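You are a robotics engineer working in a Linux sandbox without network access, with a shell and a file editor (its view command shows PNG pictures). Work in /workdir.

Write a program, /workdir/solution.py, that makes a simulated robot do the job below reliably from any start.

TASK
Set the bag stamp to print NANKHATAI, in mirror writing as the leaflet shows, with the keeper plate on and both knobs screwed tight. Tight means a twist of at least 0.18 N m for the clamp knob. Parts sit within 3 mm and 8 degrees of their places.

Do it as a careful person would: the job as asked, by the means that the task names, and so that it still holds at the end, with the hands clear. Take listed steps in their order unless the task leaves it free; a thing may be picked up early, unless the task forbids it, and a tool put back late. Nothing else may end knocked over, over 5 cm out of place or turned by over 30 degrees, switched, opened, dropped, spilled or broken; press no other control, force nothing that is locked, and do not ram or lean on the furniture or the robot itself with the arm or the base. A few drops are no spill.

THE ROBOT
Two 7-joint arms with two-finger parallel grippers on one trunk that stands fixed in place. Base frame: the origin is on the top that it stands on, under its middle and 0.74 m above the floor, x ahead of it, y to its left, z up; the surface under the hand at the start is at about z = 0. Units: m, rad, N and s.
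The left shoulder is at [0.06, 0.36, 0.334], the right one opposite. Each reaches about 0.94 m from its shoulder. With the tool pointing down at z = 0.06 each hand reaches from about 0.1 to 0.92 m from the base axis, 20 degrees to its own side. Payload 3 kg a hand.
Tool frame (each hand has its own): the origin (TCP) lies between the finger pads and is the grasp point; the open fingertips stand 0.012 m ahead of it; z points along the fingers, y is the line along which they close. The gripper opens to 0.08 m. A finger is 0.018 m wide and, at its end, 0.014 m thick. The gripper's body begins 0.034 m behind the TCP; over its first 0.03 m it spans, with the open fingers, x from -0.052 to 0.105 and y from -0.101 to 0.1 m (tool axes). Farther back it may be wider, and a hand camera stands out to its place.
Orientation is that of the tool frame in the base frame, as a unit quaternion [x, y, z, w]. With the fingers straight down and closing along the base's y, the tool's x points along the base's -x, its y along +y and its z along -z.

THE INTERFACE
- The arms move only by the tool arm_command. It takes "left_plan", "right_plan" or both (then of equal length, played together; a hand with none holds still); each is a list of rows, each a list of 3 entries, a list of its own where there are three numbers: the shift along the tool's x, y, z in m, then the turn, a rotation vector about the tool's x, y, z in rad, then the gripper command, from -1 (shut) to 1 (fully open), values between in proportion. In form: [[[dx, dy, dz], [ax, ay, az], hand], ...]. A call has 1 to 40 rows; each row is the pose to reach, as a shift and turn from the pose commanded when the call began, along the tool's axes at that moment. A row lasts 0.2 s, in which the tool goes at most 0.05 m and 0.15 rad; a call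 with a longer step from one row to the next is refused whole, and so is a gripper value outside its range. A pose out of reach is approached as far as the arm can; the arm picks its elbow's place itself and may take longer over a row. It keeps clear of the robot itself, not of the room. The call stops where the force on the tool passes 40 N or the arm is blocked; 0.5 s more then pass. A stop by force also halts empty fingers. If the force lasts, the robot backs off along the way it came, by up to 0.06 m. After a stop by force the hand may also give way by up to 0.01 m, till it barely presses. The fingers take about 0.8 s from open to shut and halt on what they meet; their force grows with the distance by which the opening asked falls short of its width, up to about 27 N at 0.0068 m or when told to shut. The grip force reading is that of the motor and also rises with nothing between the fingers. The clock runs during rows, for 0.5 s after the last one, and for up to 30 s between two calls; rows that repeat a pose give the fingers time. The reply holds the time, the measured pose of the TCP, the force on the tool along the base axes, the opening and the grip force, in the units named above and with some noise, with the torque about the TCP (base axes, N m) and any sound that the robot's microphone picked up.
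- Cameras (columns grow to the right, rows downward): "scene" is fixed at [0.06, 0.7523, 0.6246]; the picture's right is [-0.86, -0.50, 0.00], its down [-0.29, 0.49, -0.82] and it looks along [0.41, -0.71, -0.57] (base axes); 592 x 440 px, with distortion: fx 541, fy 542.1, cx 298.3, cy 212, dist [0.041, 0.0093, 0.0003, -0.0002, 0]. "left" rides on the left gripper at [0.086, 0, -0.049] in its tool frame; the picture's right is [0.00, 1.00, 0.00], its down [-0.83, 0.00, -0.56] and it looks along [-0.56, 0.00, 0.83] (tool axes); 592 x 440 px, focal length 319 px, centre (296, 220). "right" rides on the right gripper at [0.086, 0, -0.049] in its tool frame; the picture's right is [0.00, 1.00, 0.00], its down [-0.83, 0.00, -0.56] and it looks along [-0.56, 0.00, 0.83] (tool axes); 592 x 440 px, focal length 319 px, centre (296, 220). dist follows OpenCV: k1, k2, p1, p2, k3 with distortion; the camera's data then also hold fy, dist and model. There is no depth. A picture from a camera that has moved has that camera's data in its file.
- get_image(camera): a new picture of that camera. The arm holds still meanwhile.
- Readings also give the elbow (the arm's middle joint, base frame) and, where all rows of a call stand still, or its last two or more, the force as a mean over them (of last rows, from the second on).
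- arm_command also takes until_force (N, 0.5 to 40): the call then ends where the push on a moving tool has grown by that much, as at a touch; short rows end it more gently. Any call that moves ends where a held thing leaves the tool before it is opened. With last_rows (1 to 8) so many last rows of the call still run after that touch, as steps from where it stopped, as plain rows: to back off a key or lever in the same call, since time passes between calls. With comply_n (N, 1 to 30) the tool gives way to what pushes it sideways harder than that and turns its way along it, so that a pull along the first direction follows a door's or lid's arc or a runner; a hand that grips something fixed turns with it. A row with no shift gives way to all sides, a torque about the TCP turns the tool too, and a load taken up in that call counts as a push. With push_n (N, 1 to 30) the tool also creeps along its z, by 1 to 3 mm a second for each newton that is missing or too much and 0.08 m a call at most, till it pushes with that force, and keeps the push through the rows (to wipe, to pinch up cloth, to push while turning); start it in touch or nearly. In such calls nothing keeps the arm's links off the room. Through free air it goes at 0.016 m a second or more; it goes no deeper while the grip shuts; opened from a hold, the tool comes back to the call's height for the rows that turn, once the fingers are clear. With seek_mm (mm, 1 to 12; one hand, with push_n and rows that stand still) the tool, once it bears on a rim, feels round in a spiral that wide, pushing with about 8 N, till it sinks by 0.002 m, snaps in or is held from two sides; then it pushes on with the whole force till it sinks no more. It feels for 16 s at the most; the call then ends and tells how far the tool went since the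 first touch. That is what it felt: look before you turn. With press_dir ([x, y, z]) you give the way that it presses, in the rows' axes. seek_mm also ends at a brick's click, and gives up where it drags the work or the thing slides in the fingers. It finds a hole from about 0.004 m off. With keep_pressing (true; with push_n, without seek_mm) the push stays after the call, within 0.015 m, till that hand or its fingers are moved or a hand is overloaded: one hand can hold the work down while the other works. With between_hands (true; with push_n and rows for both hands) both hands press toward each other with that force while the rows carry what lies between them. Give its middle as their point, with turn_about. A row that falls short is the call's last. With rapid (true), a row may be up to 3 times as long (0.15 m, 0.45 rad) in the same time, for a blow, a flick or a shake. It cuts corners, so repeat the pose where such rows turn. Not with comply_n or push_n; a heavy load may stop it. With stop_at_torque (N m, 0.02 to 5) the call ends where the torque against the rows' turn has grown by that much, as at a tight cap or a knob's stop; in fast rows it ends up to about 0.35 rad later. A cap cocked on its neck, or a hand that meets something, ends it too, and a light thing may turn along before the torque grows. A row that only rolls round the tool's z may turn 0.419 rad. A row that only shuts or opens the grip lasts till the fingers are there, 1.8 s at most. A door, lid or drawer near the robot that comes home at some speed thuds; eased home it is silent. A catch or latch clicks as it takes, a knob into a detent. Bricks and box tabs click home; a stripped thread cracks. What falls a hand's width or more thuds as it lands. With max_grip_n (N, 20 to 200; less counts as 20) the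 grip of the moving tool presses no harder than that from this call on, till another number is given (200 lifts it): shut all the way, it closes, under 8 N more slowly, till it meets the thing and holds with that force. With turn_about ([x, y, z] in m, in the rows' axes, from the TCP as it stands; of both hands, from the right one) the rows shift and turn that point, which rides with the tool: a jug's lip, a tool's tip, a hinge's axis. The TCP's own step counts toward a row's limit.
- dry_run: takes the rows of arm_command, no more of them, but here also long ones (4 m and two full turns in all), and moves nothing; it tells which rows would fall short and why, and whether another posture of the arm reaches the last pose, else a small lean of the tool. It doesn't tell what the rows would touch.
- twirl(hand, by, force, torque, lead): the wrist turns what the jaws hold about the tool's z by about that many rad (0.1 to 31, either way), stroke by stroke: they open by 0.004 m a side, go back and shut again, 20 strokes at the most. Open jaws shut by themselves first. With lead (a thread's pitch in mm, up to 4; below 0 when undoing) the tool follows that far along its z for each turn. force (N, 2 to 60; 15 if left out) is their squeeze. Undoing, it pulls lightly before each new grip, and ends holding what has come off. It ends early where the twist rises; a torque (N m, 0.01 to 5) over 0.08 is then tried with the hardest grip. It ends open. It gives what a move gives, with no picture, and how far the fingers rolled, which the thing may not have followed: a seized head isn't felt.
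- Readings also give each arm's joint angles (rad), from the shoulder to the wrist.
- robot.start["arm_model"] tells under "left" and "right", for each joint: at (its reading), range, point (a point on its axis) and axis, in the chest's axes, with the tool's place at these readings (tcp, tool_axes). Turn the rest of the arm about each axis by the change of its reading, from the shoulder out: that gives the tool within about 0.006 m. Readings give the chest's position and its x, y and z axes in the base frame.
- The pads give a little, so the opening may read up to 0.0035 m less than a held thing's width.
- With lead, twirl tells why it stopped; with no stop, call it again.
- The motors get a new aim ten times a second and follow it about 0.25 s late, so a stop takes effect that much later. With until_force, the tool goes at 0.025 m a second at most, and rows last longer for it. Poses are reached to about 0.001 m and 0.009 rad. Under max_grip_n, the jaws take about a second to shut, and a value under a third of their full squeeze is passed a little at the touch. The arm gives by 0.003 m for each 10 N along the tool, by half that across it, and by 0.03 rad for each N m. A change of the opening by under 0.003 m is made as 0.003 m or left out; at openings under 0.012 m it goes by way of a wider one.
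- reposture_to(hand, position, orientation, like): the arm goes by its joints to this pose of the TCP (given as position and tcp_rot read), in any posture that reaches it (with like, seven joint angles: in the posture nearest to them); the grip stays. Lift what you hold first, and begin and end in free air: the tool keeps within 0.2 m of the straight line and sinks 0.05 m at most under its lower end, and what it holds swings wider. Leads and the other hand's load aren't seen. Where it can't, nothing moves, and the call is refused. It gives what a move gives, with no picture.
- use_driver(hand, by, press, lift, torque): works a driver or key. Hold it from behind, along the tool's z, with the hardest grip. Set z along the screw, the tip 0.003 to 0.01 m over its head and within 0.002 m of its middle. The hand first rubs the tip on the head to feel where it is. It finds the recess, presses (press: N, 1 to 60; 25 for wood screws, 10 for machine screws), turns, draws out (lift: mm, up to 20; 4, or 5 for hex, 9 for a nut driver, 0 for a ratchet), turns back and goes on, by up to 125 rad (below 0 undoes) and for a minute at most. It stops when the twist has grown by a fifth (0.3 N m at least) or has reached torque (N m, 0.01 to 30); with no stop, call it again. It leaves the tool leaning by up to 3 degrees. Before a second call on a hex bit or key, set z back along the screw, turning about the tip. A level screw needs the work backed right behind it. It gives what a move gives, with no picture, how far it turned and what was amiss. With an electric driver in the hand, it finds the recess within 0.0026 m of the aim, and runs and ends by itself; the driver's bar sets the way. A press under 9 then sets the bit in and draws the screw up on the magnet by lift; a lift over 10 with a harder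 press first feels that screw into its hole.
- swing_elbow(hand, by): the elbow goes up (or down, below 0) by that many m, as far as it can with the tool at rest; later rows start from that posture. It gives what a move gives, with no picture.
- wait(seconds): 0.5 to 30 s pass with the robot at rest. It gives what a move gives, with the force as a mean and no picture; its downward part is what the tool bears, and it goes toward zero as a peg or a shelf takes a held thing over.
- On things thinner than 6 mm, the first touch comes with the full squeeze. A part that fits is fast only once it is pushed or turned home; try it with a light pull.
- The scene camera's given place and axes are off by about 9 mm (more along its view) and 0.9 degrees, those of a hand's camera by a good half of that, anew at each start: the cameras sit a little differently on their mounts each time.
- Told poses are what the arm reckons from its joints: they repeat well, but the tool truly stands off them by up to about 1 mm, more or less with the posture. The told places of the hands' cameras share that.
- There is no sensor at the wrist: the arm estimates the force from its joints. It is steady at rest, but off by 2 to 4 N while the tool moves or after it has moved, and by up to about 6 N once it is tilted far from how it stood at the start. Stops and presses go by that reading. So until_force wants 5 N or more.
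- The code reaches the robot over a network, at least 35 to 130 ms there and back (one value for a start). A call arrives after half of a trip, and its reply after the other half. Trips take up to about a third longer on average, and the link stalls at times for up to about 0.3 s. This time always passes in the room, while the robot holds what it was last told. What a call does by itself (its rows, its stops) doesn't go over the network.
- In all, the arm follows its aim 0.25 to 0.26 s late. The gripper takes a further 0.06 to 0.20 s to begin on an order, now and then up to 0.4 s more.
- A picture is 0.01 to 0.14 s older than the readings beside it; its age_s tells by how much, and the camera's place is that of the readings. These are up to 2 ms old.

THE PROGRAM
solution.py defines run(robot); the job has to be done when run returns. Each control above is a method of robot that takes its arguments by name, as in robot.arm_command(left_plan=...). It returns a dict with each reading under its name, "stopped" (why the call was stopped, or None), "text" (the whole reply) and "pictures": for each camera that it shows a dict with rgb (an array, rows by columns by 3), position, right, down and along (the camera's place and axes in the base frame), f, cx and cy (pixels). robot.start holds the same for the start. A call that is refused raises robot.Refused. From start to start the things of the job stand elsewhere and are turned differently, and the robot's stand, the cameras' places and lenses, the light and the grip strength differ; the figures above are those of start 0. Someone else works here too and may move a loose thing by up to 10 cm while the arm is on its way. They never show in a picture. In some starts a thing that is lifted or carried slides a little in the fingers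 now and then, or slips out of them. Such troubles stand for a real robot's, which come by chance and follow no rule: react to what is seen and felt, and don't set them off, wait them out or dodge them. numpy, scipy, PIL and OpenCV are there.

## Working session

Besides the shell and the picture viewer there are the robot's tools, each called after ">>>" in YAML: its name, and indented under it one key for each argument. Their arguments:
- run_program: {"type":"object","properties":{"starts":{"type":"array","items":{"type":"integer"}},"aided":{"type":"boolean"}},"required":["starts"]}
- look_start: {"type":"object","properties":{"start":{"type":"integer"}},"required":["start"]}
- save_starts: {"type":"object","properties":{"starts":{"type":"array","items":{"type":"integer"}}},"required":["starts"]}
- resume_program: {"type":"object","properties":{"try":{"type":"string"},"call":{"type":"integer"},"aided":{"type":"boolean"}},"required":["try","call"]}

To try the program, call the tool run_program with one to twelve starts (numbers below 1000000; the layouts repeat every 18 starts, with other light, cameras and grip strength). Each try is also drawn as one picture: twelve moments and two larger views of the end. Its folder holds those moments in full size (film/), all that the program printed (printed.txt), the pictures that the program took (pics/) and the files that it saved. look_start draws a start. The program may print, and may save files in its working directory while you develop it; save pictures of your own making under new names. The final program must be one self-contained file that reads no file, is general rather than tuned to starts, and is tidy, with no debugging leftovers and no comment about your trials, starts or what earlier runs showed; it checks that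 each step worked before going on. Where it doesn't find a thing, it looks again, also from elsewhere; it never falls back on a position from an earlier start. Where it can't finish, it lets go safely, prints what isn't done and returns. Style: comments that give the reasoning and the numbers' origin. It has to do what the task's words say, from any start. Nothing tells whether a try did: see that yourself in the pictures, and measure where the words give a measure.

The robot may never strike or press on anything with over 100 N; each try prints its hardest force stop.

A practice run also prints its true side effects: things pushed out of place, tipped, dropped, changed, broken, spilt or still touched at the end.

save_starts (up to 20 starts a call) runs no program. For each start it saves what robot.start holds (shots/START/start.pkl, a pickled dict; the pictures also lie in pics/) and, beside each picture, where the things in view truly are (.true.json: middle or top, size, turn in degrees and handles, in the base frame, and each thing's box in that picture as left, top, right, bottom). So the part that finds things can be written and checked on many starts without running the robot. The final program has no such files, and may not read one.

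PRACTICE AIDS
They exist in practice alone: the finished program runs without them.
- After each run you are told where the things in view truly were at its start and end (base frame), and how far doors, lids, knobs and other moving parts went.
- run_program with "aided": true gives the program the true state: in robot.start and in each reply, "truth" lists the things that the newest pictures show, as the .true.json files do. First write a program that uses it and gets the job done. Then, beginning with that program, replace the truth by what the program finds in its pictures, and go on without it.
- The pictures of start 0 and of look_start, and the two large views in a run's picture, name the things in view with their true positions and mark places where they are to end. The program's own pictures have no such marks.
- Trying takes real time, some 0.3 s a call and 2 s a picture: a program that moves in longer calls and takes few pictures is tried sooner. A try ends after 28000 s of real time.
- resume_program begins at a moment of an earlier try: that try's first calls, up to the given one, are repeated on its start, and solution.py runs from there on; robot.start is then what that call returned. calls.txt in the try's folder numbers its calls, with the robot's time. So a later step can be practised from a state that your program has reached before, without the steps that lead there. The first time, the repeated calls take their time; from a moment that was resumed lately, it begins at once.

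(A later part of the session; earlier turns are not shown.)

View /tmp/end032_0.png

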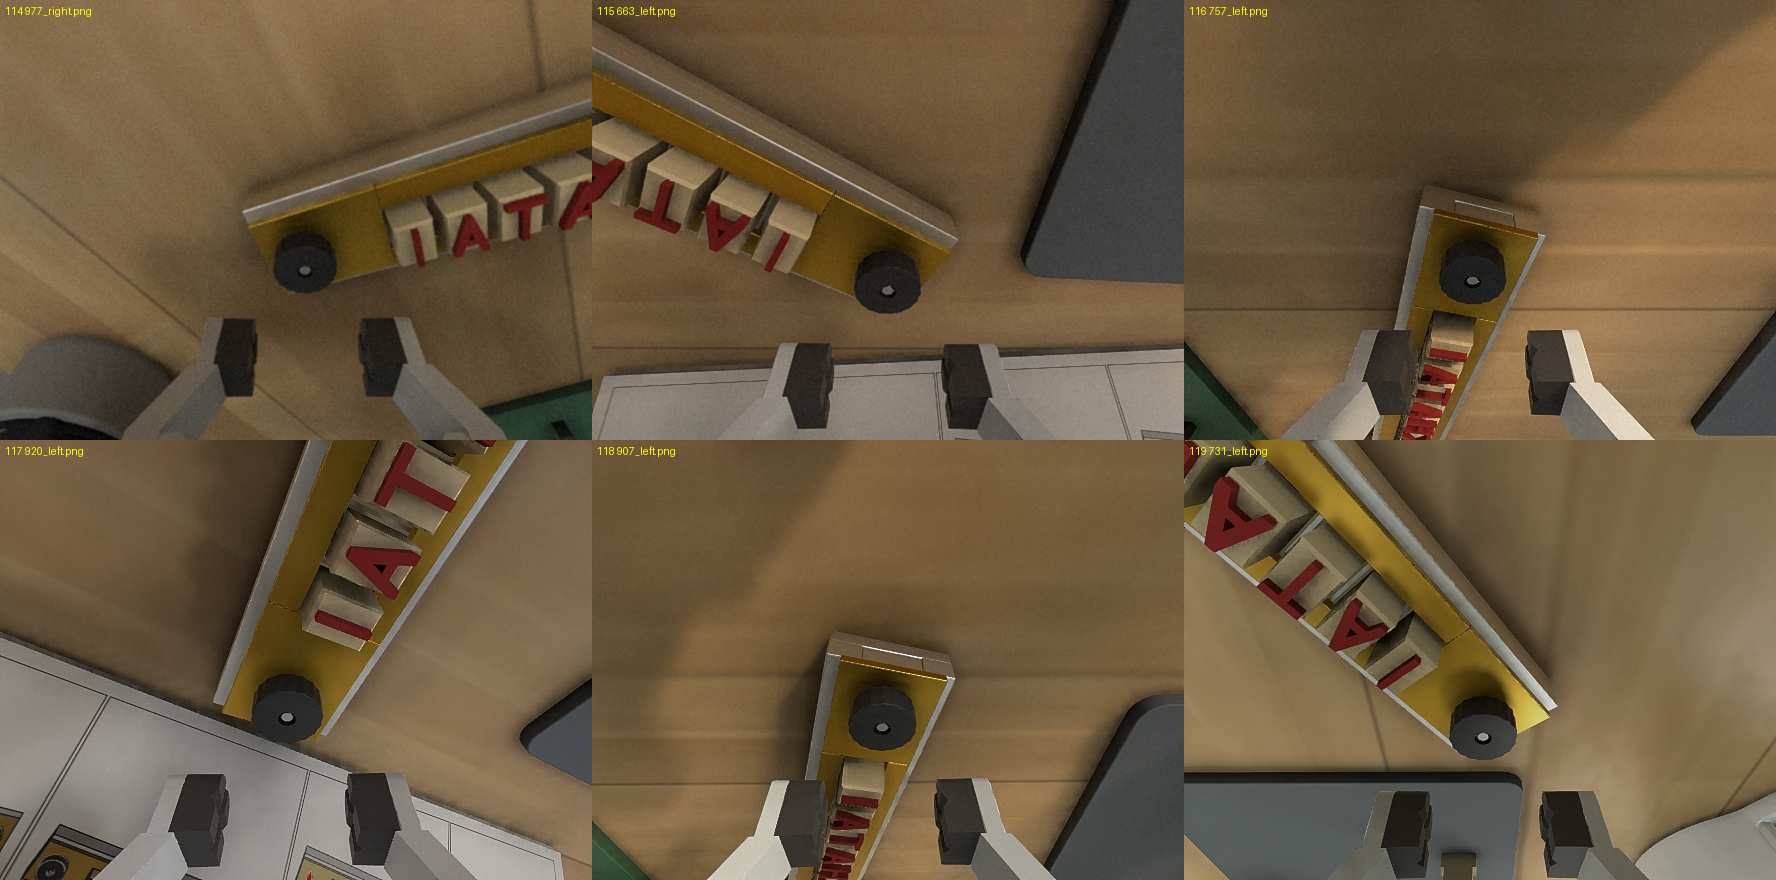

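View /tmp/end032_1.png

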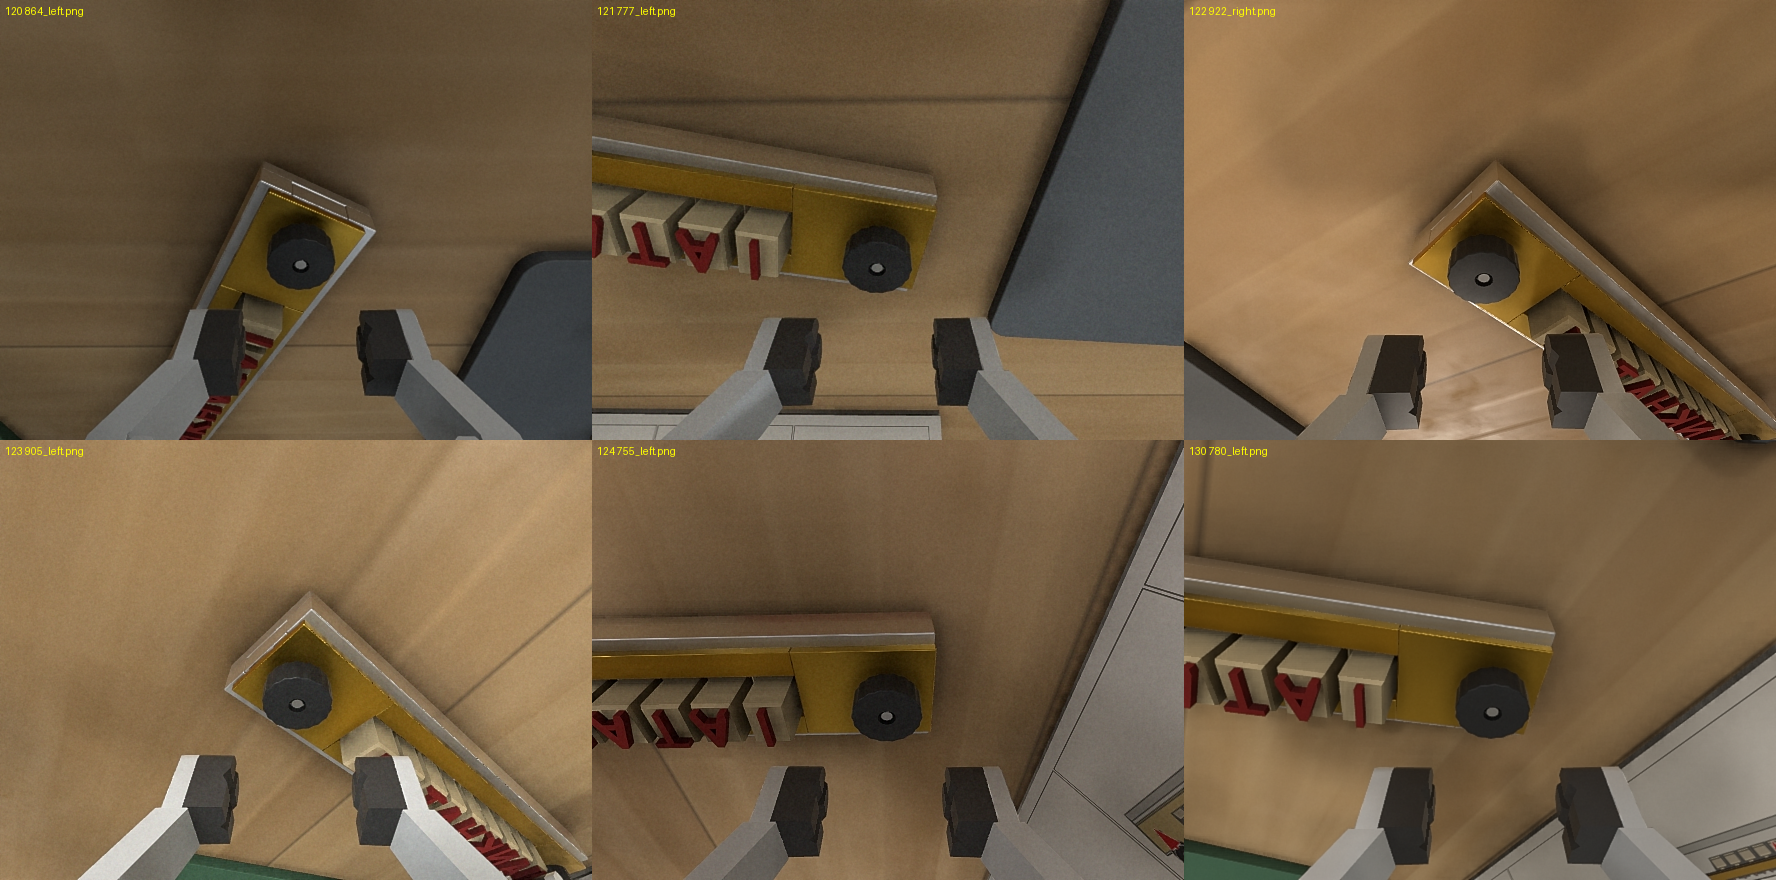

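```bash
cd /workdir; python3 - <<'E'
from PIL import Image, ImageDraw
import glob,os
fs=sorted(glob.glob('runs/032_start124/pics/*.png'),key=lambda f:int(os.path.basename(f).split('_')[0]))[-6:]
W,H=592,440
im=Image.new('RGB',(W*3,H*2))
for i,f in enumerate(fs):
    p=Image.open(f).convert('RGB'); ImageDraw.Draw(p).text((5,5),os.path.basename(f),fill='yellow')
    im.paste(p,((i%3)*W,(i//3)*H))
im.save('/tmp/e124.png')
E
grep -n twirl runs/032_start124/calls.txt | cut -c1-260
```

```text
(no output)
```

View /tmp/e124.png

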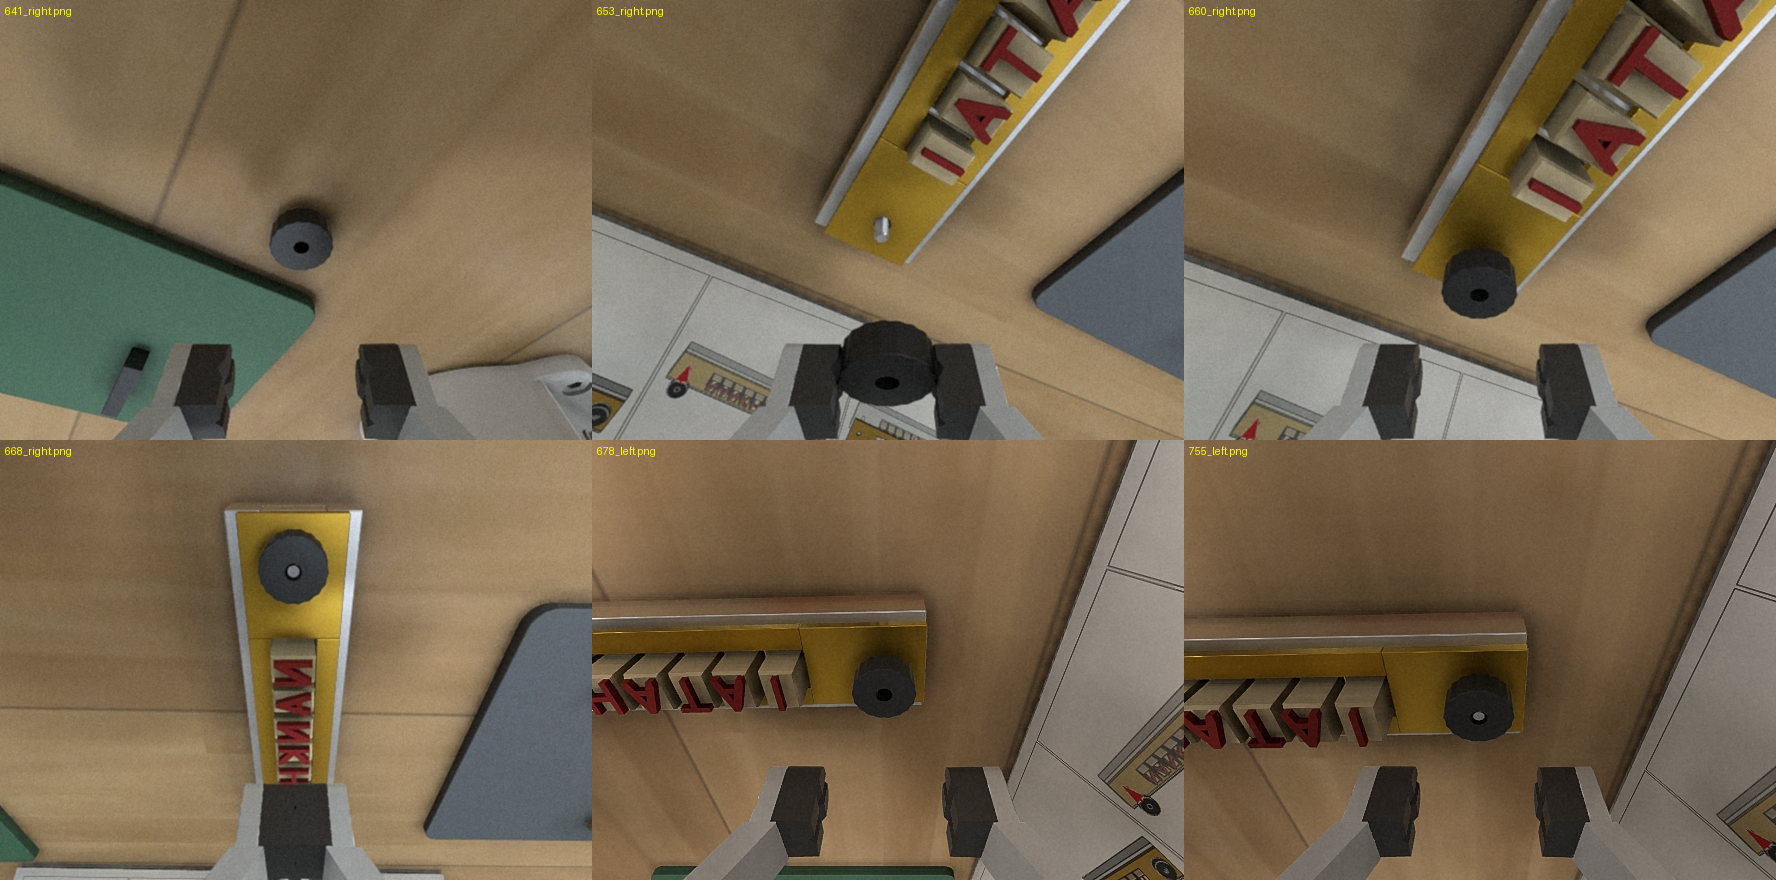

